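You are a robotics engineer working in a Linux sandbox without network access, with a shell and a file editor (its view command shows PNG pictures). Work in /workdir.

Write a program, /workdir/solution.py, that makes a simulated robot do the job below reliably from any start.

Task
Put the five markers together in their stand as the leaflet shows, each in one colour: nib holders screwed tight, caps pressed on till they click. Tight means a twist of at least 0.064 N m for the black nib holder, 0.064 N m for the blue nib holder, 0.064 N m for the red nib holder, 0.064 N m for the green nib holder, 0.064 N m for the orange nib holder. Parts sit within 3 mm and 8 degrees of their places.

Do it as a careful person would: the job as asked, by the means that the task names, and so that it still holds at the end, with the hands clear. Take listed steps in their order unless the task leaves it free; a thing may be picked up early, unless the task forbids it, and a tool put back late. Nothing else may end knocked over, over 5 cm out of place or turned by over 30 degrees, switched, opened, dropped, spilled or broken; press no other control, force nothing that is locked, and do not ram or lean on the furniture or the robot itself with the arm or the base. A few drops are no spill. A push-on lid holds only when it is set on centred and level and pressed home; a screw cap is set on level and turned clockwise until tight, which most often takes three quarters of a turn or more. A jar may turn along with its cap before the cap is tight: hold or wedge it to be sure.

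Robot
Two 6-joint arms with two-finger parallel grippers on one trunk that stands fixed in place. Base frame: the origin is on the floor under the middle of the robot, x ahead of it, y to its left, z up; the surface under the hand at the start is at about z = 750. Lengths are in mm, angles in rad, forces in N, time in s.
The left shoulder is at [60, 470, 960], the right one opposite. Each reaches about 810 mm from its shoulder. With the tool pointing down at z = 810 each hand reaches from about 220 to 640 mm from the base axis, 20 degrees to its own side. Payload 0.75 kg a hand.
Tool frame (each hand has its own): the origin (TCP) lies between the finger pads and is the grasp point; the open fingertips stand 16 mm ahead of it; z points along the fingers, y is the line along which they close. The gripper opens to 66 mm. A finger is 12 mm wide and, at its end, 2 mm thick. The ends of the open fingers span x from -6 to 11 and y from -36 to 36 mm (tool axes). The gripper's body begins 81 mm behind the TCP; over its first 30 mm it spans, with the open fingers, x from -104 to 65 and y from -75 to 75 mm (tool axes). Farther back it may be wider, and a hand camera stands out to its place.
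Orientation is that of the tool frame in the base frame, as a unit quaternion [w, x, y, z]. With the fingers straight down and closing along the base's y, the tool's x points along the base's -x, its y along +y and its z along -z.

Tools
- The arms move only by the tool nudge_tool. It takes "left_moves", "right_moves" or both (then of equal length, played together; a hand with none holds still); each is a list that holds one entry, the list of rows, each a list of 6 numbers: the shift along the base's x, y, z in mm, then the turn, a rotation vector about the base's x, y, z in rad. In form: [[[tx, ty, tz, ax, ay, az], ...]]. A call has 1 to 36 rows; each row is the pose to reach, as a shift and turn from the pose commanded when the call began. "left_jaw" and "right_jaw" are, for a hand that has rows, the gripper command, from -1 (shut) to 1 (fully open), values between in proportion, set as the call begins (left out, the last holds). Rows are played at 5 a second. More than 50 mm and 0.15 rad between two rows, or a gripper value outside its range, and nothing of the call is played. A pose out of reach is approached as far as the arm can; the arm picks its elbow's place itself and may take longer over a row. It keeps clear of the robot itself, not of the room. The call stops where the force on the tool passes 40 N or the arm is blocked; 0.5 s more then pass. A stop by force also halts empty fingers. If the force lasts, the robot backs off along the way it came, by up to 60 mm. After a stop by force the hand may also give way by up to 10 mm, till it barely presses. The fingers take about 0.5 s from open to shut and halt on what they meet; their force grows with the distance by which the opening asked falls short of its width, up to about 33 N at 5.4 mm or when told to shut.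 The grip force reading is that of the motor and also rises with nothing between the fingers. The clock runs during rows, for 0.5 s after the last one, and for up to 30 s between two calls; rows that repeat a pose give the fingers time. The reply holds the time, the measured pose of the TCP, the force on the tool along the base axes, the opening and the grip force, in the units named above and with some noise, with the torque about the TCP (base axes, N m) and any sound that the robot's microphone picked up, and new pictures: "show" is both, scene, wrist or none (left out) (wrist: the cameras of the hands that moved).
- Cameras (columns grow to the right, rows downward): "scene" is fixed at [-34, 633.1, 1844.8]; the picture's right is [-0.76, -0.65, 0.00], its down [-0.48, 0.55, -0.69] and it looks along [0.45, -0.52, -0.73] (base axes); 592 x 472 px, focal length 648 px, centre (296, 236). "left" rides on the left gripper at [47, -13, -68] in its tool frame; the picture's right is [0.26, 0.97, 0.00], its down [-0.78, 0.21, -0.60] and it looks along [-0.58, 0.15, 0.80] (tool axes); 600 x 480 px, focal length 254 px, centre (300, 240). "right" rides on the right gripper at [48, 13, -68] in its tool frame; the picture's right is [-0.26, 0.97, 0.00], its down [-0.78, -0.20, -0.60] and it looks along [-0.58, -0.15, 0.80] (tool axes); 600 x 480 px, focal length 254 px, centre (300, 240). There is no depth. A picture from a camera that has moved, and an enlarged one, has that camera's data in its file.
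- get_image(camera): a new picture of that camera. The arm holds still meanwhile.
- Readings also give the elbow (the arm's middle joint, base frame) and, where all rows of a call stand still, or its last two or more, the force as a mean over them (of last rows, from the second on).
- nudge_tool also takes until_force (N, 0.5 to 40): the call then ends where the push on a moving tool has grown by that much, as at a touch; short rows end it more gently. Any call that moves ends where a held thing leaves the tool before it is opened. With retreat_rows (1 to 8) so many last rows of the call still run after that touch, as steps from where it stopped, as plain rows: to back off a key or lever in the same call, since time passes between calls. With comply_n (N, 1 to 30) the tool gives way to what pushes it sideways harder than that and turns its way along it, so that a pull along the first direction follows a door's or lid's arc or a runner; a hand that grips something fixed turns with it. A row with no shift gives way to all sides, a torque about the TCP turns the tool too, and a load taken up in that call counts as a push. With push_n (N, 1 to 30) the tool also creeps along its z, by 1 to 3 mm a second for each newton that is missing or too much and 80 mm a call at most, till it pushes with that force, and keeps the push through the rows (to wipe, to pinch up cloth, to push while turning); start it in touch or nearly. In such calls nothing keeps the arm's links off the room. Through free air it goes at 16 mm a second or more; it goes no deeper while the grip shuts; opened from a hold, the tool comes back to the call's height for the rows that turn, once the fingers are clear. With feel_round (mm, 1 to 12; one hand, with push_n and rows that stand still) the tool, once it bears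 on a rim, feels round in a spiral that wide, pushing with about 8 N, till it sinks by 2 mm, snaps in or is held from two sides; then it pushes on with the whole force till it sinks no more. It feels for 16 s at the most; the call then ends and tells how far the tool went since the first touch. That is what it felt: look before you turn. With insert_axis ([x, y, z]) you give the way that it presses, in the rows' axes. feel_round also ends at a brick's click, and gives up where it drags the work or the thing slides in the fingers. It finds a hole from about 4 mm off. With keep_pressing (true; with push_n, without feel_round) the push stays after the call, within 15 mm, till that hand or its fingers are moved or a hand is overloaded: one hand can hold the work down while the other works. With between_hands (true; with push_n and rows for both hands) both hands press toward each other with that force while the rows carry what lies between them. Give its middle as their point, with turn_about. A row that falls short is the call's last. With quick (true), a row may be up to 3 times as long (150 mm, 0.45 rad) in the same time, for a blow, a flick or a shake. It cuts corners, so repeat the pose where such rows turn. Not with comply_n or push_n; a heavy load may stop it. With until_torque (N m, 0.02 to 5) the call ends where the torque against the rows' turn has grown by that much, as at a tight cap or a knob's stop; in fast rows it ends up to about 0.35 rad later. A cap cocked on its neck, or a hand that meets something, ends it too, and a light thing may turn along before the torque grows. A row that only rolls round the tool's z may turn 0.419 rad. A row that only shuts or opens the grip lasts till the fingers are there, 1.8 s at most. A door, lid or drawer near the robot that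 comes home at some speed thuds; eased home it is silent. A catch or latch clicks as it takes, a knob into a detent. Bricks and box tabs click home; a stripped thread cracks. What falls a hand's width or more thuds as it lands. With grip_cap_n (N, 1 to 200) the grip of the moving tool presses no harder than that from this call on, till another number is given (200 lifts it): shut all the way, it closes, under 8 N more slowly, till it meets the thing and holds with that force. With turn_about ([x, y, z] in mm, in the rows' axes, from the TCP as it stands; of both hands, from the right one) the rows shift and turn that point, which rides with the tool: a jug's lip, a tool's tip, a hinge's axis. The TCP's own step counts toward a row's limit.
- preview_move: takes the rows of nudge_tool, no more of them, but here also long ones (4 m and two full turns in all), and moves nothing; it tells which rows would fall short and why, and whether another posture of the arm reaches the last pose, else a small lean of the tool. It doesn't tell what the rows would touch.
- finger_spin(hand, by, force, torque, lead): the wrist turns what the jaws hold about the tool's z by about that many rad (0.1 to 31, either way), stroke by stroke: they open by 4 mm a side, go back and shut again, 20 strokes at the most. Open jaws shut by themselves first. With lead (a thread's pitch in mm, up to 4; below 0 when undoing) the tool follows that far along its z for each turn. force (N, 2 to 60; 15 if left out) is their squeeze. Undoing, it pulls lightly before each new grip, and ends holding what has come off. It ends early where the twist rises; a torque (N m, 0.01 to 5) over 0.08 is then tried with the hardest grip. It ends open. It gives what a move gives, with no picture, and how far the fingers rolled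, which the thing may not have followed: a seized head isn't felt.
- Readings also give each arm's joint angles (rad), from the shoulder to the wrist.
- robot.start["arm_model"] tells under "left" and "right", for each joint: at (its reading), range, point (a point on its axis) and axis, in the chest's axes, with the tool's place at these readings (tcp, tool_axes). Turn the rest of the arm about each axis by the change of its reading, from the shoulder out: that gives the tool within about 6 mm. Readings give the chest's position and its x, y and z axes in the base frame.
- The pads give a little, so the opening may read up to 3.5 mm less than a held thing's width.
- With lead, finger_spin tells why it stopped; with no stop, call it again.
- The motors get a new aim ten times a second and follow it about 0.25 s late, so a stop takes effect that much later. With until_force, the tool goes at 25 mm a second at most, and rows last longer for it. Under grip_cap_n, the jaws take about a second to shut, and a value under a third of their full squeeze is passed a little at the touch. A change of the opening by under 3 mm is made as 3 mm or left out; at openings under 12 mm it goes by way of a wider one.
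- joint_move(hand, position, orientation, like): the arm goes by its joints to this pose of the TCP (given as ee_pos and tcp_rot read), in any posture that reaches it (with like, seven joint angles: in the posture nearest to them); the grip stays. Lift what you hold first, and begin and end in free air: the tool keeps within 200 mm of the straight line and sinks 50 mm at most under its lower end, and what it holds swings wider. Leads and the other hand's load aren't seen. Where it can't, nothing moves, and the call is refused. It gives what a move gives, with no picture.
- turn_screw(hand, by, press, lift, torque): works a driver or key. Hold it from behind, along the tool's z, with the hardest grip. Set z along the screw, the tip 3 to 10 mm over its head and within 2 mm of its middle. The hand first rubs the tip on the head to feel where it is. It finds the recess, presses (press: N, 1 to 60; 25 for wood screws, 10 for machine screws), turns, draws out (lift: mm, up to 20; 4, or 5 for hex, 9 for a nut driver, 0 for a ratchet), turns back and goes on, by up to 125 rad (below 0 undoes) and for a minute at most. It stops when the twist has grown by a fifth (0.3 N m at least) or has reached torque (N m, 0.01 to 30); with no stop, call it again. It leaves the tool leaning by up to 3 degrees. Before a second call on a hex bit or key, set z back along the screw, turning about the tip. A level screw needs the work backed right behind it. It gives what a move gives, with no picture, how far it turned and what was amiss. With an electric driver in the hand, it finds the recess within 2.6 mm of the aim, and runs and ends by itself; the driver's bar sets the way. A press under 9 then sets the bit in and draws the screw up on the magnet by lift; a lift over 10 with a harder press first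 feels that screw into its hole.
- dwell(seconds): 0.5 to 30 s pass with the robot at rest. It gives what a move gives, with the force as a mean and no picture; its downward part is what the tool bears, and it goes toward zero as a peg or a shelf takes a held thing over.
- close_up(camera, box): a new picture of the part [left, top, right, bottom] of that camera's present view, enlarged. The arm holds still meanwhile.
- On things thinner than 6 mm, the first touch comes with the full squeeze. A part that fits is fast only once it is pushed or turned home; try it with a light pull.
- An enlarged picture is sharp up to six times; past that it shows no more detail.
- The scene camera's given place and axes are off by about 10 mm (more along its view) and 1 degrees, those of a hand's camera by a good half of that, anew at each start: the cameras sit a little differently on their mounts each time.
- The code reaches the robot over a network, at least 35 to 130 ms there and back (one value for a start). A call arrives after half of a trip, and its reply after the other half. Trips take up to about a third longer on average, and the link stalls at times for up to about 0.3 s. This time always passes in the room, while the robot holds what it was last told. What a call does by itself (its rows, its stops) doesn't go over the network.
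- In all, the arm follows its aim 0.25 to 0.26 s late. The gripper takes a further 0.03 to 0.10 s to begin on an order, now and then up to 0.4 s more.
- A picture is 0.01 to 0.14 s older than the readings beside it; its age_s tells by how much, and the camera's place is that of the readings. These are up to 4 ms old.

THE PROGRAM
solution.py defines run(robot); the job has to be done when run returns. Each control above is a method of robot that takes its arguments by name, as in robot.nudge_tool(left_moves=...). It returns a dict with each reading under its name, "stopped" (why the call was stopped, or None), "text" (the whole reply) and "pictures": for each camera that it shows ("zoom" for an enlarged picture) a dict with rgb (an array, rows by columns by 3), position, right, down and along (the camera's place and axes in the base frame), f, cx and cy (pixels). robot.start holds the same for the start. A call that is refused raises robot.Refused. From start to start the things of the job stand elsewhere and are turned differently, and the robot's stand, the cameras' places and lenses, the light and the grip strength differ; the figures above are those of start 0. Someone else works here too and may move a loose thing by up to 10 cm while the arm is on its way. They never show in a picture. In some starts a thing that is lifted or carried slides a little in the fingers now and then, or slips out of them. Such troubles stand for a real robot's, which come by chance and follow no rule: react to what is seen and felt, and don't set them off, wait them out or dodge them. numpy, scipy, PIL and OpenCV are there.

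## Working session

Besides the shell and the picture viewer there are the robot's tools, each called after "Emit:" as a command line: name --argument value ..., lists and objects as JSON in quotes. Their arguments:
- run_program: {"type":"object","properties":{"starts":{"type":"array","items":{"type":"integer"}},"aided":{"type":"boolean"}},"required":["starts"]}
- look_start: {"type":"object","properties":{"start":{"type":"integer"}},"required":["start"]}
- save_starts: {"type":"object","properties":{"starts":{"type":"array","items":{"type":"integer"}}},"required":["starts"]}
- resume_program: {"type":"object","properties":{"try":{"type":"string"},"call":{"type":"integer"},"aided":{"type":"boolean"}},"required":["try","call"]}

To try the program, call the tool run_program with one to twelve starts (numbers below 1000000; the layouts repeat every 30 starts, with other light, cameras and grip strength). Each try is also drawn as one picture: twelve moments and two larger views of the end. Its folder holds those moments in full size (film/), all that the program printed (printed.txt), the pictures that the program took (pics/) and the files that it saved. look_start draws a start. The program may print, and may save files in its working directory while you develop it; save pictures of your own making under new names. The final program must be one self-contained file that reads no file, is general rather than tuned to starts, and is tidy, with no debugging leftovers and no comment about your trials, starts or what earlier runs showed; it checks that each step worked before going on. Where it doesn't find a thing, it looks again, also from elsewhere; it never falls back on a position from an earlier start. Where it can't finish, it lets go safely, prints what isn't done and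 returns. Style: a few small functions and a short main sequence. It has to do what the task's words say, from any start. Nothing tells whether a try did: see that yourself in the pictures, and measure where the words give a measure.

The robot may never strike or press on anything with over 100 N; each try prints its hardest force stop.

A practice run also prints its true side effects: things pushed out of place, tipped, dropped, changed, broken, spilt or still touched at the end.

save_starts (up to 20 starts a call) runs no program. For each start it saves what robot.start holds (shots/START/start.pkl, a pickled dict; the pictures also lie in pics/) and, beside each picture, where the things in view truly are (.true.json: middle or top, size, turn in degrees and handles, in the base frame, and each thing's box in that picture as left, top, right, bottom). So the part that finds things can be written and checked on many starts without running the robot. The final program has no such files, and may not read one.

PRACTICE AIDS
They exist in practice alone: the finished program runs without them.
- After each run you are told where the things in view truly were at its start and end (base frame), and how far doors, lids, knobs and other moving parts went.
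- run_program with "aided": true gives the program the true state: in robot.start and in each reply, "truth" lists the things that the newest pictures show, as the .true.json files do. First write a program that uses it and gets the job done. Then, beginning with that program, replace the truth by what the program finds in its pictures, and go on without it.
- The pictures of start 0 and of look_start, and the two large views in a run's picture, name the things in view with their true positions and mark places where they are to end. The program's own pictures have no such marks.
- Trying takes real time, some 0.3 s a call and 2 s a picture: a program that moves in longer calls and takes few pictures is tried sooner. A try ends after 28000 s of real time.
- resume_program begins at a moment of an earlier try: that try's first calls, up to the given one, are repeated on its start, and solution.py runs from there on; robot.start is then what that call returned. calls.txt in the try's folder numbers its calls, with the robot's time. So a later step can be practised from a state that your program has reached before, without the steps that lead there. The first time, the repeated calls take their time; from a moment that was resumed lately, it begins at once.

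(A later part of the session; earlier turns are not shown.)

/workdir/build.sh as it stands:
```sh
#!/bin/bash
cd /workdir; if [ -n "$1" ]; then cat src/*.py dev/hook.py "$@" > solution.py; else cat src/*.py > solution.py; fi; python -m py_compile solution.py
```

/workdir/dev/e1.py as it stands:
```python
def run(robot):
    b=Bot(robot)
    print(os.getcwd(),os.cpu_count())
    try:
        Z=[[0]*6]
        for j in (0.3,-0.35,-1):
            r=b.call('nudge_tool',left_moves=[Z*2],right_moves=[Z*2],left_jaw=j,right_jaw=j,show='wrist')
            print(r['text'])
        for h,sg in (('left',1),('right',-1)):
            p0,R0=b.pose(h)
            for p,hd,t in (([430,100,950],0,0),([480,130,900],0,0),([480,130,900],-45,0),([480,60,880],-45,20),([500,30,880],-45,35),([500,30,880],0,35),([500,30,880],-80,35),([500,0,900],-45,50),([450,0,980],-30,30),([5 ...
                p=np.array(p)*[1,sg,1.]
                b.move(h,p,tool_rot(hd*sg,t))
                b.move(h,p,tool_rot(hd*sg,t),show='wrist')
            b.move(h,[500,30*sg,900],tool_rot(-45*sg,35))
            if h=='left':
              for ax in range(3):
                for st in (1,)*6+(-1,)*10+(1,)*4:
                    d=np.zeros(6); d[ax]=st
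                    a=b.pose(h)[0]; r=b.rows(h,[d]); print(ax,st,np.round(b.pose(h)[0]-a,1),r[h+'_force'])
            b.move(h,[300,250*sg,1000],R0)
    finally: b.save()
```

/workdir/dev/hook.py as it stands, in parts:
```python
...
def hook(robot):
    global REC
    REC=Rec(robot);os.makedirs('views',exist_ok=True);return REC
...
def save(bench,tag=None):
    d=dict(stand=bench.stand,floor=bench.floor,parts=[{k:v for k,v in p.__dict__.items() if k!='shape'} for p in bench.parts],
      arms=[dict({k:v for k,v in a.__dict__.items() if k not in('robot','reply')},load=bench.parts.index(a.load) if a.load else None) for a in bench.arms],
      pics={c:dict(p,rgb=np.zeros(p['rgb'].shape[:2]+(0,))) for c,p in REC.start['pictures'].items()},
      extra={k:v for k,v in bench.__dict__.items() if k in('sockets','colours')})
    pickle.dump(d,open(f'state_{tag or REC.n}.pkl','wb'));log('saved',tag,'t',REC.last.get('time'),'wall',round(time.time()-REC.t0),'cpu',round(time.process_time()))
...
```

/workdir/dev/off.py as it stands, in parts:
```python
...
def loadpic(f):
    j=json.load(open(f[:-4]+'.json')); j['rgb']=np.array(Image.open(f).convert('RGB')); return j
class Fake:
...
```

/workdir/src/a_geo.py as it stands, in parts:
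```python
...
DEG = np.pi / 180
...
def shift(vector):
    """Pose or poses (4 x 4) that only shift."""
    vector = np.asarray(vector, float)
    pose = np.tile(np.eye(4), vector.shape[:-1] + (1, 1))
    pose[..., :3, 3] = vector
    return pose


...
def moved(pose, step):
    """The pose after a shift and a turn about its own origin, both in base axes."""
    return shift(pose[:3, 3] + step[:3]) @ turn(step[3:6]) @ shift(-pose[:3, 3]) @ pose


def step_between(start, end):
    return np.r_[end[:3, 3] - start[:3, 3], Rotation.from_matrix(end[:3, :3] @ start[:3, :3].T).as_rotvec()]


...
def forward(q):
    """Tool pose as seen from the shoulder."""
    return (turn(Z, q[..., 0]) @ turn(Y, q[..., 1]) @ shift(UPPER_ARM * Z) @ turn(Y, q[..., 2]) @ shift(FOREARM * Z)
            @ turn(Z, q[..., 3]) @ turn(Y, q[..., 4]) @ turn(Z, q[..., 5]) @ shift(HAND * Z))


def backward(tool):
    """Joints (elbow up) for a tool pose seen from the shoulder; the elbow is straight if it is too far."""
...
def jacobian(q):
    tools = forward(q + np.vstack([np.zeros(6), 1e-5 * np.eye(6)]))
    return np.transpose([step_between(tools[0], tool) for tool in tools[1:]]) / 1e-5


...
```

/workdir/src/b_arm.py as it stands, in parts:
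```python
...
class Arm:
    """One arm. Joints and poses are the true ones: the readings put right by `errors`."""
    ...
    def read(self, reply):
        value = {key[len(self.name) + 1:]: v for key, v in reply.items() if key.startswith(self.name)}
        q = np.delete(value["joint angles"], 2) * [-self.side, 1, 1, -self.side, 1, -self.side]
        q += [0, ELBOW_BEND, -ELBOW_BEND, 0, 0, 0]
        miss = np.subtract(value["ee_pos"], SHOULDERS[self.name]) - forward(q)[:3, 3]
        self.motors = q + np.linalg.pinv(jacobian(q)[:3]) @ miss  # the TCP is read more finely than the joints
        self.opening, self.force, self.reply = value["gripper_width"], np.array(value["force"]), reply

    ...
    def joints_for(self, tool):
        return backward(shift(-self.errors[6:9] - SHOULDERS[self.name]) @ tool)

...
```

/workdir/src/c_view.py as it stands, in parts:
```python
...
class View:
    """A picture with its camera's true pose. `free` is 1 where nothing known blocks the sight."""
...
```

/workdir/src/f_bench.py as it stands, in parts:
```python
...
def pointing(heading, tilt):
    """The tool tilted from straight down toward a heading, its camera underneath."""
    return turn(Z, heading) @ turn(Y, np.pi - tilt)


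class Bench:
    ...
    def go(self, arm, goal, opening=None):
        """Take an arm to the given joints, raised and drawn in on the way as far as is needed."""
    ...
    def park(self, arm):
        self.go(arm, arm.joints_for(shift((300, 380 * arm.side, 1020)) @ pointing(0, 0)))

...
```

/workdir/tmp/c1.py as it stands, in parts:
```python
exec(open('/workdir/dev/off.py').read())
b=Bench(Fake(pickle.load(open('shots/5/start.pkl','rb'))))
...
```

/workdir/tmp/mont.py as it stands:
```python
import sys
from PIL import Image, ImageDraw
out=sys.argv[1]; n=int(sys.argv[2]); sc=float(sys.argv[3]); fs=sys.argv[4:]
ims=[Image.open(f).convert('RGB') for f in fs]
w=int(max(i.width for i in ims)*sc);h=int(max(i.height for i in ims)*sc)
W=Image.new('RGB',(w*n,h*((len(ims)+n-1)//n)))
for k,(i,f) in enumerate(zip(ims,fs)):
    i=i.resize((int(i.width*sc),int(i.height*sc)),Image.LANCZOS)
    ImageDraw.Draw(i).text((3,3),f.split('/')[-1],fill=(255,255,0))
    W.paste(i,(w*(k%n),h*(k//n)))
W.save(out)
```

```bash
cd /workdir; head -3 runs/006_start0/log.txt; head -52 runs/006_start5/log.txt | sed 's/  */ /g'; for s in 5 0; do ls runs/006_start$s/views | wc -l; done; python tmp/mont.py tmp/m.png 6 0.42 $(ls runs/006_start0/pics/*.png | tail -n +4)
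```

```text
[26] left [-0.32  0.19  0.25 -2.07 -0.32 -0.62 -3.35  3.32  2.09 -0.33 -5.66 -4.45 -0.14  0.11  0.04] [ 501.41 -106.24  750.      0.      0.     -1.13]
[58] right [ -0.58   0.19  -0.19  -2.69   1.47   0.74 -18.64   6.08  -1.28   3.34   4.69   3.36   0.17  -0.15  -0.02] [ 501.41 -106.24  750.      0.      0.     -1.13]
[58] saved cal t 157.1 wall 122 cpu 7
[28] left [ -0.28 0.11 0.73 -3.16 1.03 -2.1 -1.39 0.55 2.65 -9.65 -18.8 0.18 0.17 -0.15 0.16] [494.42 -31.25 750. 0. 0. -2.4 ]
[48] right [ -2.29 0.34 -0.44 -0.03 -1.95 -0.85 -47.68 -12.64 0.06 1.42 5.54 -2.38 0.13 -0.05 -0.05] [494.42 -31.25 750. 0. 0. -2.4 ]
[48] saved cal t 161.6 wall 122 cpu 6
[49] go [ -2.44 0.52 -10.75 0.71 0.59 -0.4 ] [-0.82 0.84 0.91 0.34 1.1 -0.88]
[50] 10 [ 2.27 1.97 0.26 0.11 -0.05 0.22] [ 4.63 1.76 -3.75 1.37 2.39 1.48] [ 9.2 -11.2 0.8]
[51] 6 [-0.22 -0.85 -0.35 -0.16 -0.31 -0.01] [-2.09 -1.65 5.69 4.53 -8.43 -6.28] [ 5.2 -5.3 3.7]
[52] 3 [-0.57 -0.43 -0.48 0.05 0.04 0.04] [-1.47 1. -0.33 0.66 1.09 -2.09] [ 1.1 -1.6 4.6]
[53] 0 [-0.48 1.02 -0.34 0.17 0.18 0.05] [ 0.63 -0.85 1.73 -0.84 3.35 1.1 ] [ 1.3 -1.7 5. ]
[54] 0 [ 0.64 -0.08 -0.86 -0.03 0.01 -0.02] [ 0.99 2.47 -1.52 -0.69 -1.55 1.1 ] [-13.4 14.2 -2.3]
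[55] -2 [-0.18 0.66 -0.14 0.17 0.13 0.09] [ 0.3 0.55 -1.17 -0.05 4.5 0.23] [ 8. -7.5 2.3]
[56] -4 [-0.16 0.68 -1.13 -0.01 -0. 0.07] [ 0.58 -1.21 6.04 0.99 -4.51 -2.64] [ 4.2 -4.7 4.3]
[57] -6 [ 0.95 -1.08 2.04 -0.09 -0.1 -0.23] [ 0.3 1.38 -8.91 -2.08 3.5 6.49] [-12.2 13.2 -0.7]
[58] -16 [-1.05 0.35 0.31 0.04 -0.14 0.08] [-1.94 -4.33 7.4 4.32 -2.63 -5.8 ] [ 1.1 -1.3 4.7]
[59] -36 [-0.47 -0.1 -0.1 0. 0.16 -0.01] [-0.07 0.18 -0.8 -2.96 2.15 1.86] [ 2.1 -3.3 5.3]
[60] -36 [-0.48 0.01 -0.79 0.03 0.22 0.01] [ 0.17 1.33 -0.79 -3.41 1.96 1.86] [-3.9 3.5 2.5]
[61] -30 [ 0.61 -0. -2.87 0.28 0.05 0.06] [-0.17 7.81 -4.56 3.12 1.52 -1.68] [-0.1 0.3 -6.8]
[62] -20 [ 0.33 -0.1 -1.34 0.12 0.01 -0.1 ] [ 0.07 3.25 -1.32 1.02 -0.75 1.51] [-0.1 -1.1 -8. ]
[63] 10 [ 0.96 -0.41 0.46 -0.04 -0.03 0.03] [ 0.82 3.02 -6.79 -0.82 2.62 1.48] [ 0.7 -1.2 -7.9]
[64] (1, 0, 0) [-0.14 -0.35 1.39 -0.29 0.08 -0.01] [ 0.93 -2.52 -0.6 -5.24 -0.25 2.21] [ 13.8 -15.1 -2.1]
[65] (2, 0, 0) [ 0.89 1.81 2.14 0.06 -0.16 -0.22] [ 3.11 -6.08 4.3 0.74 -1.5 6.94] [-10.6 13. -2.4]
[66] (2, 1, 0) [-0.42 -1.28 0.72 -0.06 -0.25 0.3 ] [ -3.73 0.91 -2.78 5.69 1.37 -10.56] [-9. 11. 0.2]
[67] (1, 1, 0) [ 0.96 0.19 -1.59 -0.03 0.1 -0.19] [ 2.51 3.04 -0.48 -3.15 -3.61 5.71] [ 14.2 -15.4 -2.1]
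[68] (0, 0, 0) [-0.25 -0.03 0.05 0.01 -0.07 0.31] [-1.34 0.24 -0.28 3.15 1.67 -7.52] [ 15.9 -15.8 -2.1]
[69] (0, -0.5, 0) [-0.86 -0.79 1.39 -0.03 0.1 -0.32] [-1.03 -1.95 -1.73 -3.9 2.59 6.73] [-6.3 6.8 -4.3]
[70] (0.5, -0.5, 0) [ 0.39 -0.2 2.61 0.01 -0.3 -0.09] [-0.9 -2.85 -2.29 3.71 1.64 0.59] [-11. 10.5 -0.5]
[71] (0, 0, -1) [-0.76 1.14 -1.71 0.14 0.06 0.24] [-0.35 -1.35 7.83 2.94 -2.16 -6.46] [ 3.9 -5.3 4.1]
[72] go [-1.87 -2.65 -0.17 0.03 -0.15 -0.88] [-1.06 1.09 0.59 0.83 1.06 -1.27]
[73] 10 [ 3.21 2.71 -1.28 0.25 -0.16 0.23] [ 5.65 1.83 2.13 5.02 -1.74 -0.68] [ 2.7 -4.4 4.6]
[74] 6 [-0.32 -0.43 -2.04 0.25 0.03 0.04] [-1.33 6.33 -5.72 0.69 3.99 1.3 ] [ 2.7 -5.4 3.2]
[75] 3 [-0.64 -0.29 -0.4 0.04 0.21 0.09] [-0.81 2.35 -5.07 -4.67 4.83 2.99] [ 13.8 -24.5 -1.2]
[76] 0 [ 0.31 0.26 -0.26 -0.26 0.07 0.14] [ 1.1 -0.82 1.9 -1.31 -2.23 -4.37] [ 11.9 -20.6 -0.6]
[77] 0 [ 1.05 0.53 1.59 0.23 -0.25 -0.1 ] [ 1.01 -0.8 -1.64 3.81 1.16 4.63] [-3.4 4.8 -3.1]
[78] -2 [-0.5 0.73 -2.39 -0.35 0.22 0.2 ] [ 0.8 -2.87 11.77 -0.59 -6.82 -11.97] [ 5.8 -9.5 2.9]
[79] -4 [ 0.43 0.18 3.63 0.24 -0.06 -0.27] [ 0.8 -4.13 -3.85 -2.98 3.59 13.41] [-10.8 19.3 -1.6]
[80] -6 [ 0.24 0.16 1.27 -0.25 -0.45 -0.02] [ -0.51 -5.7 10.9 10.93 -7.58 -12.22] [ 2.9 -4.2 4.5]
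[81] -16 [-0.56 -0.14 1.19 -0.31 0.07 0.27] [-0.82 -1.82 -1.01 -2.22 2.76 -4.68] [-0.5 0.5 3.9]
[82] -36 [-1.69 -0.41 -1.49 -0.14 0.32 -0.35] [-0.68 -5.16 12.38 -3.97 -9.38 -0.95] [-3. 6.4 3.5]
[83] -36 [ 1.03 0.35 1.27 0.31 -0.26 0.21] [ -0.15 4.33 -10.55 3.32 9.51 4.05] [-10.5 18.6 1.7]
[84] -30 [-0.93 0.8 -6.76 0.74 0.53 0.04] [-0.46 11.78 -4.92 -5.95 6.25 7.73] [ 2.6 -3.2 -6. ]
[85] -20 [ 0.5 -1.85 -0.1 0.1 0.21 -0.06] [ -0.19 11.07 -23.13 -9.91 8.96 14.81] [ 0.2 -2.5 -7.7]
[86] 10 [ 0.6 -2.06 -0.1 -0.49 0. -0.07] [ 0.27 5.74 -10.53 -3.76 -3.3 -0.68] [ 0.4 -1.5 -7.6]
[87] (1, 0, 0) [ 0.12 2.33 1.43 0.1 -0.09 0.02] [ 1.64 -11.23 17.53 4.43 -4.37 -4.07] [ 14.5 -27.7 -1.5]
[88] (2, 0, 0) [ 0.7 0.2 4.54 -0.31 -0.51 -0.06] [ 0.26 -8.99 6.74 7.88 -5.15 -5.49] [-12.1 22.2 -1.1]
[89] (2, 1, 0) [-0.56 0.38 -2.06 0.23 0.17 0.19] [-0.87 4.03 -2.44 -1.05 5.39 -0.22] [ 2. -5.8 3.1]
[90] (1, 1, 0) [ 0.17 -1.06 -3.43 0. 0.24 -0.28] [ 0.83 5.94 -1.99 -4.29 -5.81 3.17] [ 15.7 -27.4 -2.4]
[91] (0, 0, 0) [ 0.71 -0.27 1.47 -0.19 -0.15 0.25] [ 0.07 2.78 -8.89 0.87 4.59 -1.68] [ 3.5 -2.9 -6.7]
[92] (0, -0.5, 0) [-0.18 -0.24 1.67 0.06 -0.23 0.03] [-1.44 -0.63 -2.34 3.85 3.05 -0.3 ] [ 13.4 -22.3 -2.3]
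[93] (0.5, -0.5, 0) [-0.86 0.29 -1.25 0.2 0.29 -0.23] [ 0.12 -2.43 6.19 -4.53 -2.14 5. ] [ 0.1 -1.2 0.9]
[94] (0, 0, -1) [-0.64 0.01 -2.62 0.03 0.24 -0.11] [ 0.09 0.18 6.29 -2.37 -4.48 -1.42] [ 9.7 -17.6 0.7]
[95] go [ 0.49 -0.37 2.41 -0.79 1.65 0.3 ] [-0.85 0.92 0.83 -0. 0.71 -0.04]
[96] 10 [-0.73 1.07 -0.83 0.12 0.12 0.05] [ 0.12 -3. 6.99 0.58 -0.92 -1.2 ] [ 2.7 -2.3 3.1]
[97] 6 [ 0.81 -0.17 4.87 -0.28 -0.57 0. ] [-0.35 -7.06 0.83 6.32 -3.86 -2.55] [ 4.5 -3. 3.9]
20
25
```

View /workdir/tmp/m.png

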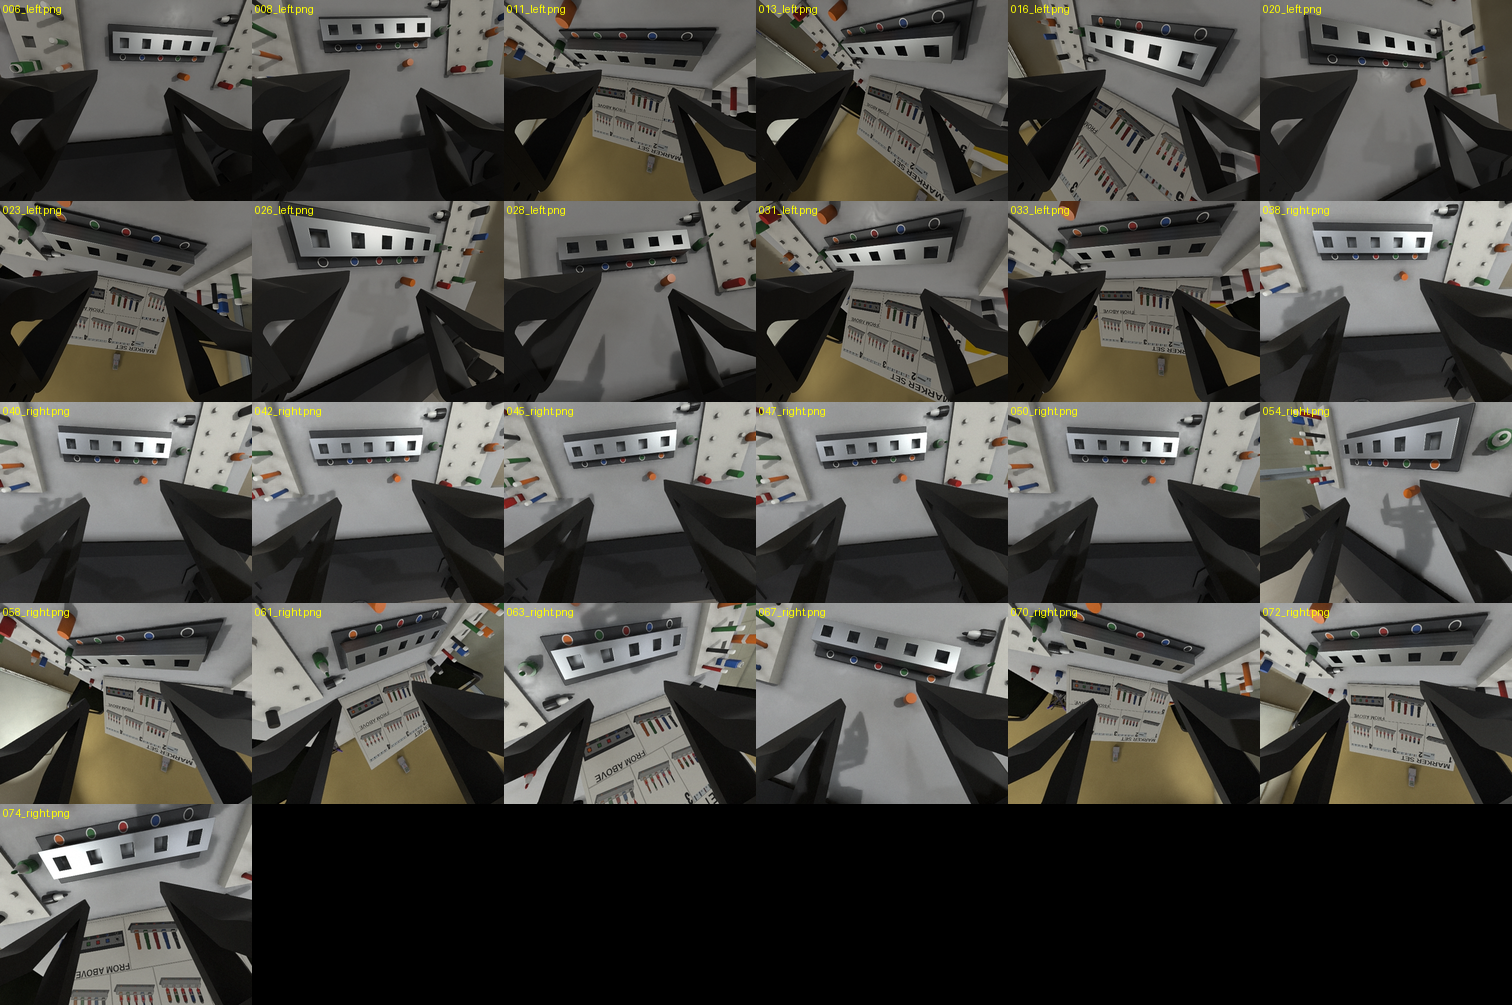

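```bash
cd /workdir && cat >> dev/off.py <<'E'
def calls(run):
    L=[];f=open(glob.glob(f'/workdir/runs/{run}')[0]+'/calls.pkl','rb')
    while 1:
        try: L.append(pickle.load(f))
        except EOFError: return L
def loadview(f):
    d=pickle.load(open(f,'rb'));d['picture']['rgb']=cv2.imdecode(d['picture']['rgb'],1);v=View(d['picture'],d['camera'],d['motors'])
    v.free=np.float32(np.unpackbits(d['free'])[:v.free.size].reshape(v.free.shape));v.tool=d['tool'];v.opening=d['opening'];v.arm=d['arm'];v.n=int(f[-8:-4]);return v
def loadviews(run): return [loadview(f) for f in sorted(glob.glob(f'/workdir/runs/{run}/views/*.pkl'))]
def P6(T): return np.r_[T[:3,3],Rotation.from_matrix(T[:3,:3]).as_euler('ZYX',degrees=True)[::-1]]
def D6(a,b): return step_between(a,b)/np.repeat([1,DEG],3)
E
cat > tmp/c2.py <<'E'
exec(open('/workdir/dev/off.py').read())
import matplotlib; matplotlib.use('Agg'); import matplotlib.pyplot as plt
fig,ax=plt.subplots(6,3,figsize=(17,11),width_ratios=[3,3,1])
for k,run in enumerate(('006_start5','006_start0')):
    L=calls(run);st=dict(L[0],pictures={c:loadpic(f'runs/{run}/pics/000_{c}.png') for c in('left','right')})
    a=Arm(Fake(st),'left');C=forward(a.motors);R=[]
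    for d in L[1:]:
        n,kw=d['call']
        if 'left_moves' in kw:
            q0=a.motors;C=moved(C,np.array(kw['left_moves'][0][-1]));a.read(d)
            tau=jacobian(a.motors).T@np.r_[d['left_force'],1000*np.array(d['left_moment'])]/1000
            R.append((d['n'],1000*(backward(C)-a.motors),tau,1000*(a.motors-q0)))
    n=[r[0] for r in R];lag,tau,dq=[np.array([r[i] for r in R]) for i in (1,2,3)]
    for j in range(6):
        ax[j,k].scatter(n,lag[:,j],c=np.where(dq[:,j]>1.5,'r',np.where(dq[:,j]<-1.5,'b','k')),s=np.clip(abs(dq[:,j]),3,50));ax[j,k].grid();ax[j,2].plot(lag[:,j],tau[:,j],'.')
        print(j,np.polyfit(lag[:,j]/1000,tau[:,j],1),end=' ')
    print()
plt.tight_layout();plt.savefig('tmp/m.png',dpi=85)
E
python tmp/c2.py
```

```text
Traceback (most recent call last):
  File "/workdir/tmp/c2.py", line 2, in <module>
    import matplotlib; matplotlib.use('Agg'); import matplotlib.pyplot as plt
    ^^^^^^^^^^^^^^^^^
ModuleNotFoundError: No module named 'matplotlib'
```

View /workdir/tmp/m.png

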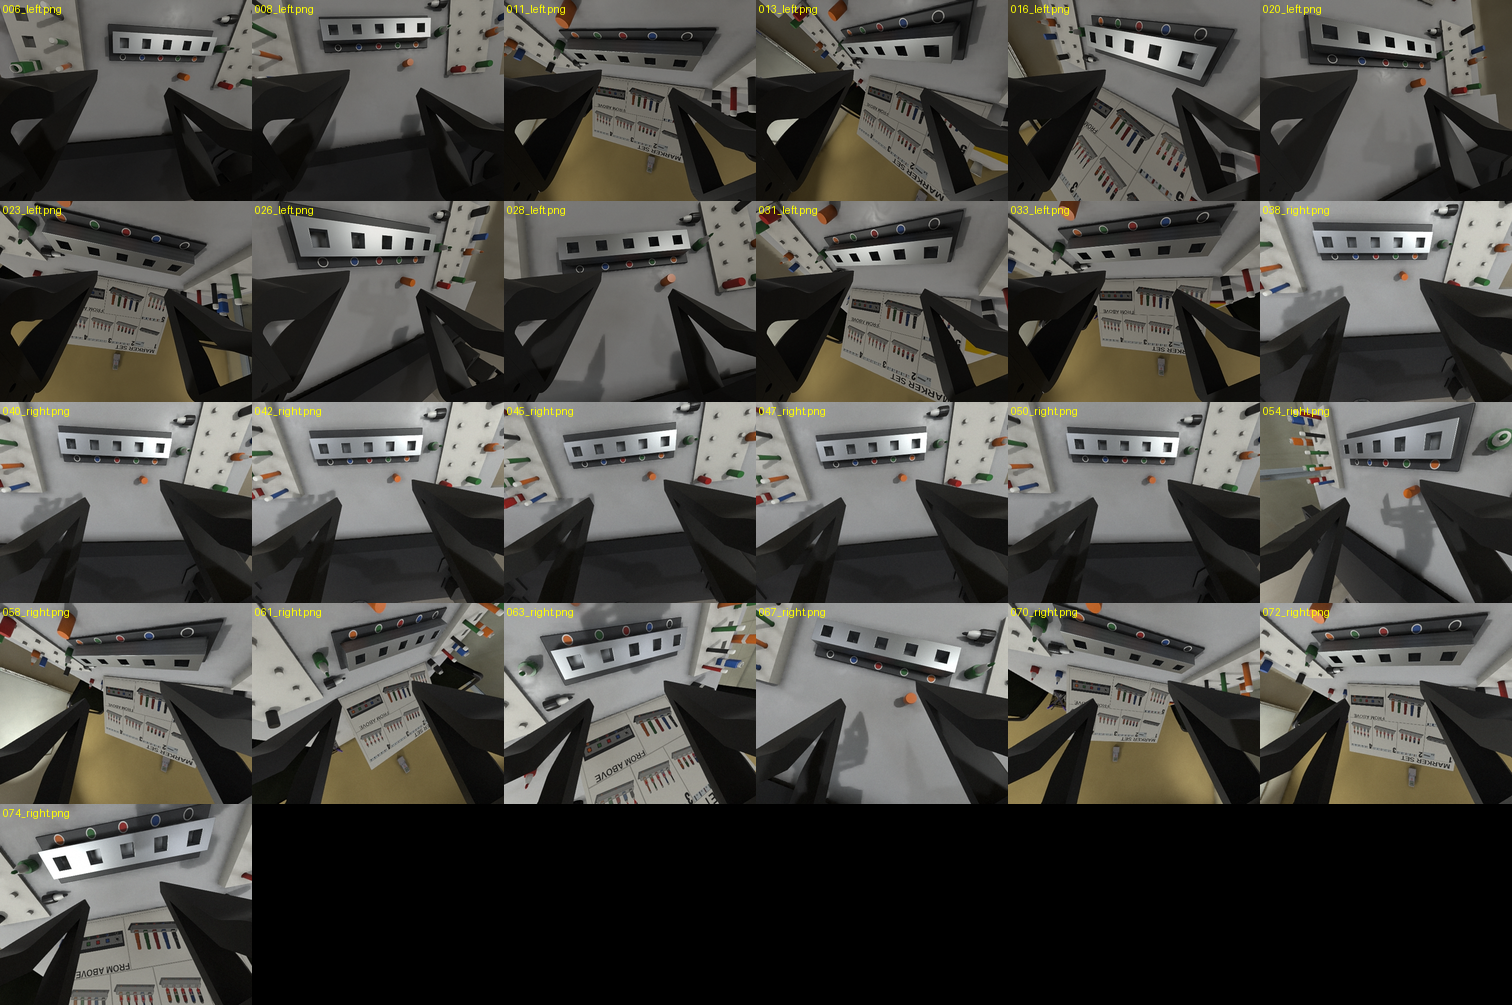

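```bash
cd /workdir && cat >> dev/off.py <<'E'
def plot(x,y,c=None,w=520,h=160,title=''):
    im=np.full((h,w,3),255,'uint8');x=np.array(x,float);y=np.array(y,float)
    fx=lambda v:int(40+(v-x.min())/(np.ptp(x)+1e-9)*(w-50));fy=lambda v:int(h-15-(v-y.min())/(np.ptp(y)+1e-9)*(h-25))
    def ticks(v):
        s=10**np.floor(np.log10(np.ptp(v)+1e-9));s=s*(.2 if np.ptp(v)/s<1.5 else .5 if np.ptp(v)/s<3.5 else 1);return np.arange(np.ceil(v.min()/s),v.max()/s)*s
    for t in ticks(y): cv2.line(im,(40,fy(t)),(w,fy(t)),(215,)*3);cv2.putText(im,f'{t:.4g}',(0,fy(t)+3),0,.35,(0,0,0))
    for t in ticks(x): cv2.line(im,(fx(t),0),(fx(t),h-12),(215,)*3);cv2.putText(im,f'{t:.4g}',(fx(t)-8,h-2),0,.35,(0,0,0))
    for i in range(len(x)): cv2.circle(im,(fx(x[i]),fy(y[i])),2,[(0,0,0),(230,0,0),(0,160,0),(230,140,0),(0,0,255)][int(c[i]) if c is not None else 0],-1)
    cv2.putText(im,title,(45,10),0,.4,(0,0,0));return im
E
cat > tmp/c2.py <<'E'
exec(open('/workdir/dev/off.py').read())
ims=[[] for j in range(6)]
for k,run in enumerate(('006_start5','006_start0')):
    L=calls(run);st=dict(L[0],pictures={c:loadpic(f'runs/{run}/pics/000_{c}.png') for c in('left','right')})
    a=Arm(Fake(st),'left');C=forward(a.motors);R=[]
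    for d in L[1:]:
        n,kw=d['call']
        if 'left_moves' in kw:
            q0=a.motors;C=moved(C,np.array(kw['left_moves'][0][-1]));a.read(d)
            tau=jacobian(a.motors).T@np.r_[d['left_force'],1000*np.array(d['left_moment'])]/1000
            R.append((d['n'],1000*(backward(C)-a.motors),tau,1000*(a.motors-q0)))
    n=[r[0] for r in R];lag,tau,dq=[np.array([r[i] for r in R]) for i in (1,2,3)]
    for j in range(6):
        c=np.where(dq[:,j]>1.5,1,np.where(dq[:,j]<-1.5,-1,0))
        ims[j]+=[plot(n,lag[:,j],c),plot(lag[:,j],tau[:,j],c,w=230)]
        print(j,np.polyfit(lag[:,j]/1000,tau[:,j],1),end=' ')
    print()
Image.fromarray(np.vstack([np.hstack(r) for r in ims])).save('tmp/m.png')
E
python tmp/c2.py
```

```text
0 [-74.23  -0.25] 1 [-102.39    0.01] 2 [-11.21  -0.39] 3 [ 1.31 -0.03] 4 [-31.75   0.03] 5 [-0.04 -0.01] 
0 [19.01 -0.12] 1 [-3.88 -0.09] 2 [ 1.53 -0.1 ] 3 [ 0.29 -0.06] 4 [-14.64   0.09] 5 [ 0.07 -0.  ] 
```

View /workdir/tmp/m.png

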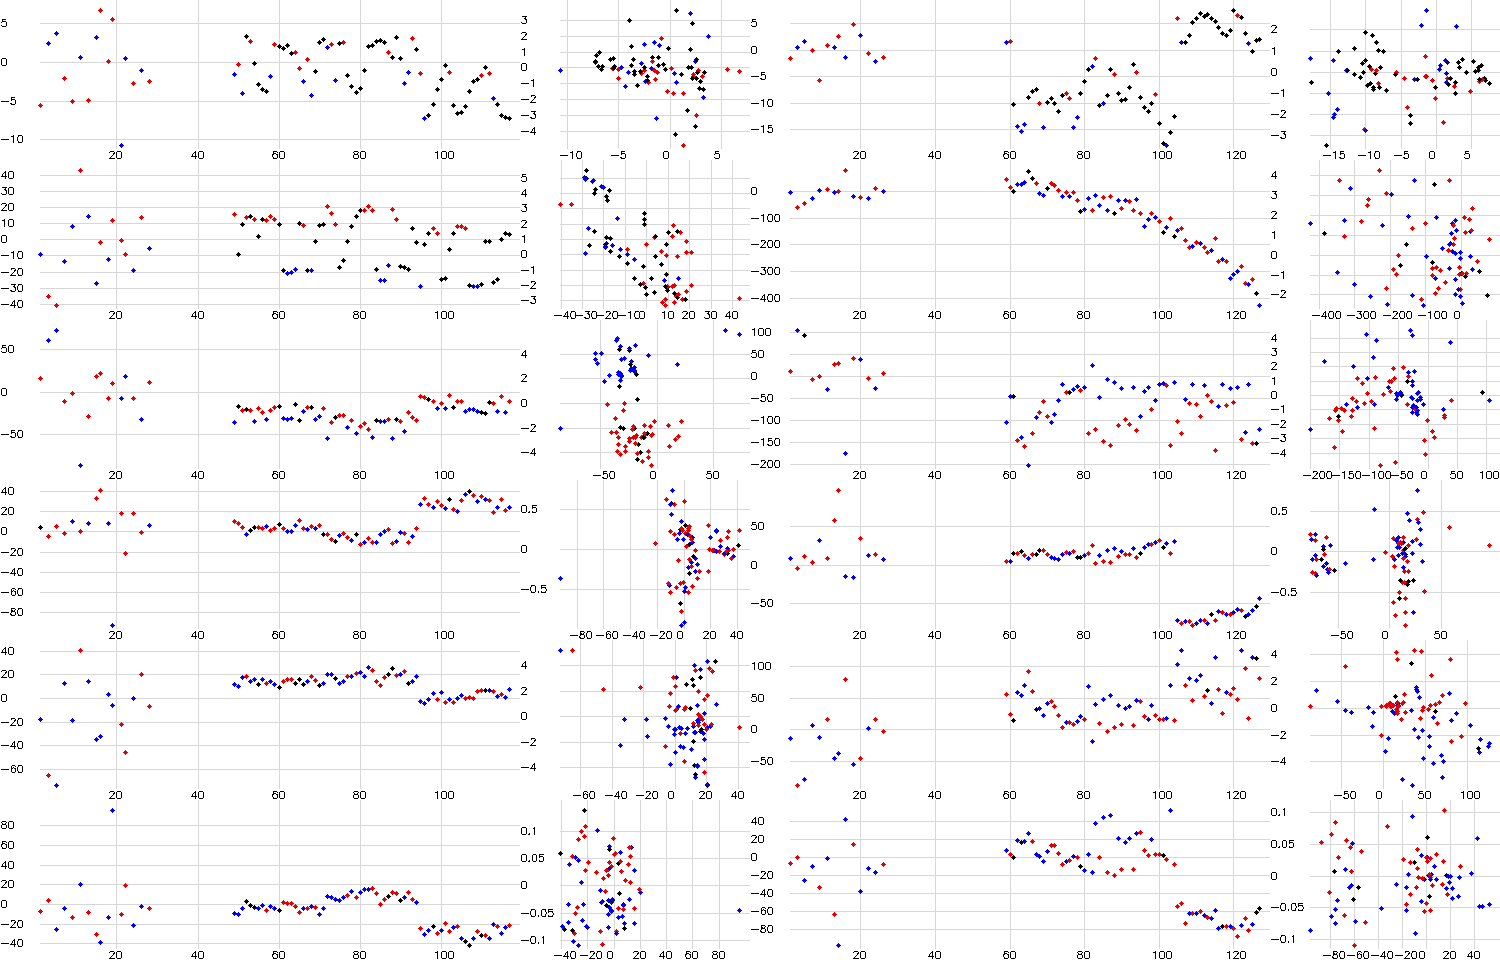

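```bash
cd /workdir && tail -39 runs/004_start5/printed.txt | sed 's/  */ /g'; python - <<'E'
exec(open('/workdir/dev/off.py').read())
L=calls('006_start5');print(L[55]['text']);print(L[55].keys())
E
```

```text
2 -1 [ 0. -0.2 0. ] [5.4, -5.5, 1.4]
2 -1 [ 0.3 -0.3 0.2] [2.8, -3.5, 1.2]
2 -1 [ 0. 0. -0.1] [2.8, -2.5, 1.5]
2 -1 [ 0.5 -0.3 0.1] [6.5, -7.6, 1.8]
2 -1 [ 0. 0.1 -0.2] [5.7, -5.3, 1.7]
2 -1 [ 0.2 -0.2 0. ] [4.5, -4.7, 2.9]
2 1 [-0.1 0.1 -0.2] [3.7, -3.5, 2.1]
2 1 [-0.1 0. -0.1] [4.1, -3.7, 2.0]
2 1 [-0.1 0.1 -0.1] [3.0, -2.8, 1.0]
2 1 [-0.3 0.4 -0.4] [0.2, -1.2, -1.4]
91 left to [ 300 250 1000] err [ 4.7 -3.2 6.7] [ 0.7 -0.7 -0.5] F [8.1, -8.4, 1.9] None
92 right to [ 430. -100. 950.] err [-0.4 -2.3 3.5] [ 0.2 -0.2 -0.3] F [4.8, 4.6, 3.4] None
93 right to [ 430. -100. 950.] err [-0.6 -1.7 -2.5] [ 0. 0.3 -0.1] F [-13.7, -13.9, -3.5] None
94 right to [ 480. -130. 900.] err [-2.5 1. -0.4] [-0.1 0.5 0.3] F [-14.6, -12.0, -1.1] None
95 right to [ 480. -130. 900.] err [-0.1 1.5 -0.6] [ 0. -0.1 0. ] F [-7.2, -6.2, 0.5] None
96 right to [ 480. -130. 900.] err [0. 0.7 0.1] [ 0.5 0.7 -0.1] F [-15.3, -12.7, -2.2] None
97 right to [ 480. -130. 900.] err [1.5 0.1 0.1] [0.3 0.4 0.3] F [0.9, 1.8, 2.1] None
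98 right to [480. -60. 880.] err [ -1.7 -2.1 -13.1] [-1.2 0.7 -0.1] F [13.8, 16.5, -3.5] None
99 right to [480. -60. 880.] err [-1.9 -0.5 -4.3] [-0.2 0.4 -0. ] F [5.1, 5.3, -5.2] None
100 right to [500. -30. 880.] err [4.3 0.6 5.3] [ 0.5 -0.5 -0.1] F [12.7, 11.6, -2.2] None
101 right to [500. -30. 880.] err [ 0.5 -0.1 -0.2] [ 0.2 -0.3 -0.2] F [11.8, 12.4, -3.1] None
102 right to [500. -30. 880.] err [-1.6 0. 10.1] [-0.7 -1.3 0.2] F [-10.3, -15.9, -0.1] None
103 right to [500. -30. 880.] err [-1.5 1.1 1.5] [-0.4 -0.2 0. ] F [-8.4, -10.7, 1.5] None
104 right to [500. -30. 880.] err [ 0.5 -0.8 -1.5] [-0.2 1.5 -0. ] F [-14.9, -10.3, 0.1] None
105 right to [500. -30. 880.] err [ 3.2 0.2 -1.5] [ 0.1 0.5 -0.1] F [9.2, 6.4, 0.8] None
106 right to [500. -0. 900.] err [ -1.8 -0.2 -13.4] [-1.3 0.8 -0.1] F [12.6, 14.7, -4.7] None
107 right to [500. -0. 900.] err [-0.2 0.7 -0.6] [-0.6 -0.6 0.1] F [8.9, 11.9, -4.9] None
108 right to [450. -0. 980.] err [ 2. -0.4 15.4] [ 0.5 -1.3 0. ] F [-10.5, -14.4, -4.4] None
109 right to [450. -0. 980.] err [0.4 1.2 5.9] [ 0.5 -0.5 -0. ] F [-0.9, 0.3, 3.9] None
110 right to [ 500. -300. 950.] err [-1.8 -0.6 -4.2] [-0.3 0.5 -0.5] F [-7.3, -3.4, -2.8] None
111 right to [ 500. -300. 950.] err [-1.2 0. -0.7] [-0.2 0.6 -0.1] F [-11.6, -4.5, -4.2] None
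112 right to [ 600. -300. 950.] err [1.1 3.7 6.4] [ 0.7 -0.5 0.7] F [2.0, 0.8, 4.0] None
113 right to [ 600. -300. 950.] err [0.1 0.1 0.4] [-0.3 -0.4 0.4] F [1.9, 1.0, 5.0] None
114 right to [ 400. -400. 950.] err [ 3.3 0. -4.5] [-0.3 0.3 -0.3] F [12.1, 3.1, 0.1] None
115 right to [ 400. -400. 950.] err [-0.6 -0.5 -0.3] [-0.1 0.3 -0.3] F [11.1, 3.4, 0.3] None
116 right to [ 400. -400. 950.] err [-4.6 -1.3 -0.1] [1. 1.2 0. ] F [-3.5, -0.5, -4.6] None
117 right to [ 400. -400. 950.] err [-1.5 -1.3 1.5] [0.3 0.4 0. ] F [-7.1, -1.6, -2.6] None
118 right to [500 -30 900] err [ 0.9 -3.6 -6. ] [-1.5 -0.3 -0.5] F [-9.9, -10.2, 1.3] None
119 right to [ 300 -250 1000] err [6. 5.5 5.7] [-0.8 -1.4 0.2] F [7.4, 7.7, 0.5] None
time: 171.8
left_ee_pos: [513.4, 87.3, 925.3]
left_tcp_rot: [0.244, 0.045, 0.969, 0.007]
left_force: [8.0, -7.5, 2.3]
left_moment: [0.07, 0.22, 0.08]
left_gripper_width: 66.0
left_grasp_force: 0.1
left_joint angles: [0.815, 0.653, 0.0, 1.122, -0.403, 1.044, 0.869]
left_elbow: [217.1, 303.1, 1162.0]
right_ee_pos: [335.3, -358.4, 1028.8]
right_tcp_rot: [-0.031, -0.001, 0.999, -0.018]
right_force: [5.8, 4.1, 0.3]
right_moment: [0.01, -0.21, 0.03]
right_gripper_width: 66.0
right_grasp_force: 0.0
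right_joint angles: [0.391, -0.15, 0.0, 1.847, -0.009, 1.518, 0.387]
right_elbow: [73.1, -465.1, 1266.0]
left joints allow a turn about the tool's z of: [3.84, -2.094]
chest position: [0.0, -0.1, 960.1]
chest axes: [[1.0, 0.0, 0.0], [0.0, 1.0, 0.0], [0.0, 0.0, 1.0]]
dict_keys(['stopped', 'text', 'time', 'left_ee_pos', 'left_tcp_rot', 'left_force', 'left_moment', 'left_gripper_width', 'left_grasp_force', 'left_joint angles', 'left_elbow', 'right_ee_pos', 'right_tcp_rot', 'right_force', 'right_moment', 'right_gripper_width', 'right_grasp_force', 'right_joint angles', 'right_elbow', "left joints allow a turn about the tool's z of", 'chest position', 'chest axes', 'call', 'wall', 'n'])
```

```bash
cd /workdir && cat > dev/e4.py <<'E'
def run(robot):
    robot=hook(robot);b=Bench(robot)
    b.park(b.arms[1])
    a=b.arms[0]
    b.go(a,a.joints_for(shift((500,80,940))@pointing(-30*DEG,40*DEG)))
    def st(d,n,rows=1):
        for i in range(n):
            r=step_between(forward(a.motors),forward(a.motors+np.array(d)/1000)).tolist()
            a.read(robot.nudge_tool(left_moves=[[r]*rows]))
    def ct(d,n,rows=1):
        for i in range(n): a.read(robot.nudge_tool(left_moves=[[list(d)+[0,0,0]]*rows]))
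    for j in (0,1,2,4):
        e=np.eye(6)[j]
        st(e*15,2);st(e*.5,12);st(-e*(2 if j in(1,2) else .6),18)
    ct((0,0,-10),2);ct((0,0,-1),16);ct((0,0,-1),10,4);ct((0,0,1),25);ct((0,0,0),3,10)
E
./build.sh dev/e4.py
```

```text
(no output)
```

Emit:
run_program --starts '[5]' --aided true

```text
start 5: the program ran to its end; ended at 167 s after 186 calls; force stops 0; side effects: none; picture: runs/007_start5/film.png
truly, at the start (base frame, mm): black barrel middle [537.0, 406.0, 794.0], turned 40.0 degrees; black ink cartridge middle [562.0, 260.0, 800.0], turned -90.0 degrees; blue barrel middle [614.0, 340.0, 799.0], turned -90.0 degrees; blue ink cartridge middle [406.0, 260.0, 800.0], turned -90.0 degrees; red barrel middle [406.0, 340.0, 799.0], turned -90.0 degrees; red ink cartridge middle [614.0, 260.0, 800.0], turned -90.0 degrees; green barrel middle [458.0, 340.0, 799.0], turned -90.0 degrees; green ink cartridge middle [510.0, 260.0, 800.0], turned -90.0 degrees; orange barrel middle [682.0, 361.0, 794.0], turned 91.0 degrees; orange ink cartridge middle [458.0, 260.0, 800.0], turned -90.0 degrees; black nib holder middle [714.0, -380.0, 777.0], turned 180.0 degrees; black marker cap middle [614.0, -340.0, 777.0], turned -90.0 degrees; blue nib holder middle [630.0, -254.0, 785.0], turned -134.0 degrees; blue marker cap middle [403.0, -227.0, 777.0], turned -8.0 degrees; red nib holder middle [387.0, -155.0, 777.0], turned 36.0 degrees; red marker cap middle [525.0, -416.0, 769.0], turned -126.0 degrees
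truly, at the end (base frame, mm): black barrel middle [537.0, 406.0, 794.0], turned 40.0 degrees; black ink cartridge middle [562.0, 260.0, 800.0], turned -90.0 degrees; blue barrel middle [614.0, 340.0, 799.0], turned -90.0 degrees; blue ink cartridge middle [406.0, 260.0, 800.0], turned -90.0 degrees; red barrel middle [406.0, 340.0, 799.0], turned -90.0 degrees; red ink cartridge middle [614.0, 260.0, 800.0], turned -90.0 degrees; green barrel middle [458.0, 340.0, 799.0], turned -90.0 degrees; green ink cartridge middle [510.0, 260.0, 800.0], turned -90.0 degrees; orange barrel middle [682.0, 361.0, 794.0], turned 91.0 degrees; orange ink cartridge middle [458.0, 260.0, 800.0], turned -90.0 degrees; black nib holder middle [714.0, -380.0, 777.0], turned 180.0 degrees; black marker cap middle [614.0, -340.0, 777.0], turned -90.0 degrees; blue nib holder middle [630.0, -254.0, 785.0], turned -134.0 degrees; blue marker cap middle [403.0, -227.0, 777.0], turned -8.0 degrees; red nib holder middle [387.0, -155.0, 777.0], turned 36.0 degrees; red marker cap middle [525.0, -416.0, 769.0], turned -126.0 degrees
```

```bash
cd /workdir && cat > tmp/c3.py <<'E'
exec(open('/workdir/dev/off.py').read())
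run=sys.argv[1];ims=[]
L=calls(run);st=dict(L[0],pictures={c:loadpic(f'runs/{run}/pics/000_{c}.png') for c in('left','right')})
a=Arm(Fake(st),'left');a.read(L[2]);C=forward(a.motors);R=[]
for d in L[3:]:
    n,kw=d['call'];q0=a.motors;p0=a.tool;C=moved(C,np.array(kw['left_moves'][0][-1]));a.read(d)
    tau=jacobian(a.motors).T@np.r_[d['left_force'],1000*np.array(d['left_moment'])]/1000
    R.append((d['n'],1000*(backward(C)-a.motors),tau,1000*(a.motors-q0),D6(forward(a.motors),C)))
n=[r[0] for r in R];lag,tau,dq,dp=[np.array([r[i] for r in R]) for i in (1,2,3,4)]
for j in range(6): ims.append([plot(n,lag[:,j],title='lag',w=400),plot(n,np.clip(dq[:,j],-4,4),title='dq',w=400),plot(n,tau[:,j],title='tau',w=400),plot(n,dp[:,j],title='cart lag',w=400)])
Image.fromarray(np.vstack([np.hstack(r) for r in ims])).save('tmp/m.png')
E
python tmp/c3.py 007_start5
```

```text
(no output)
```

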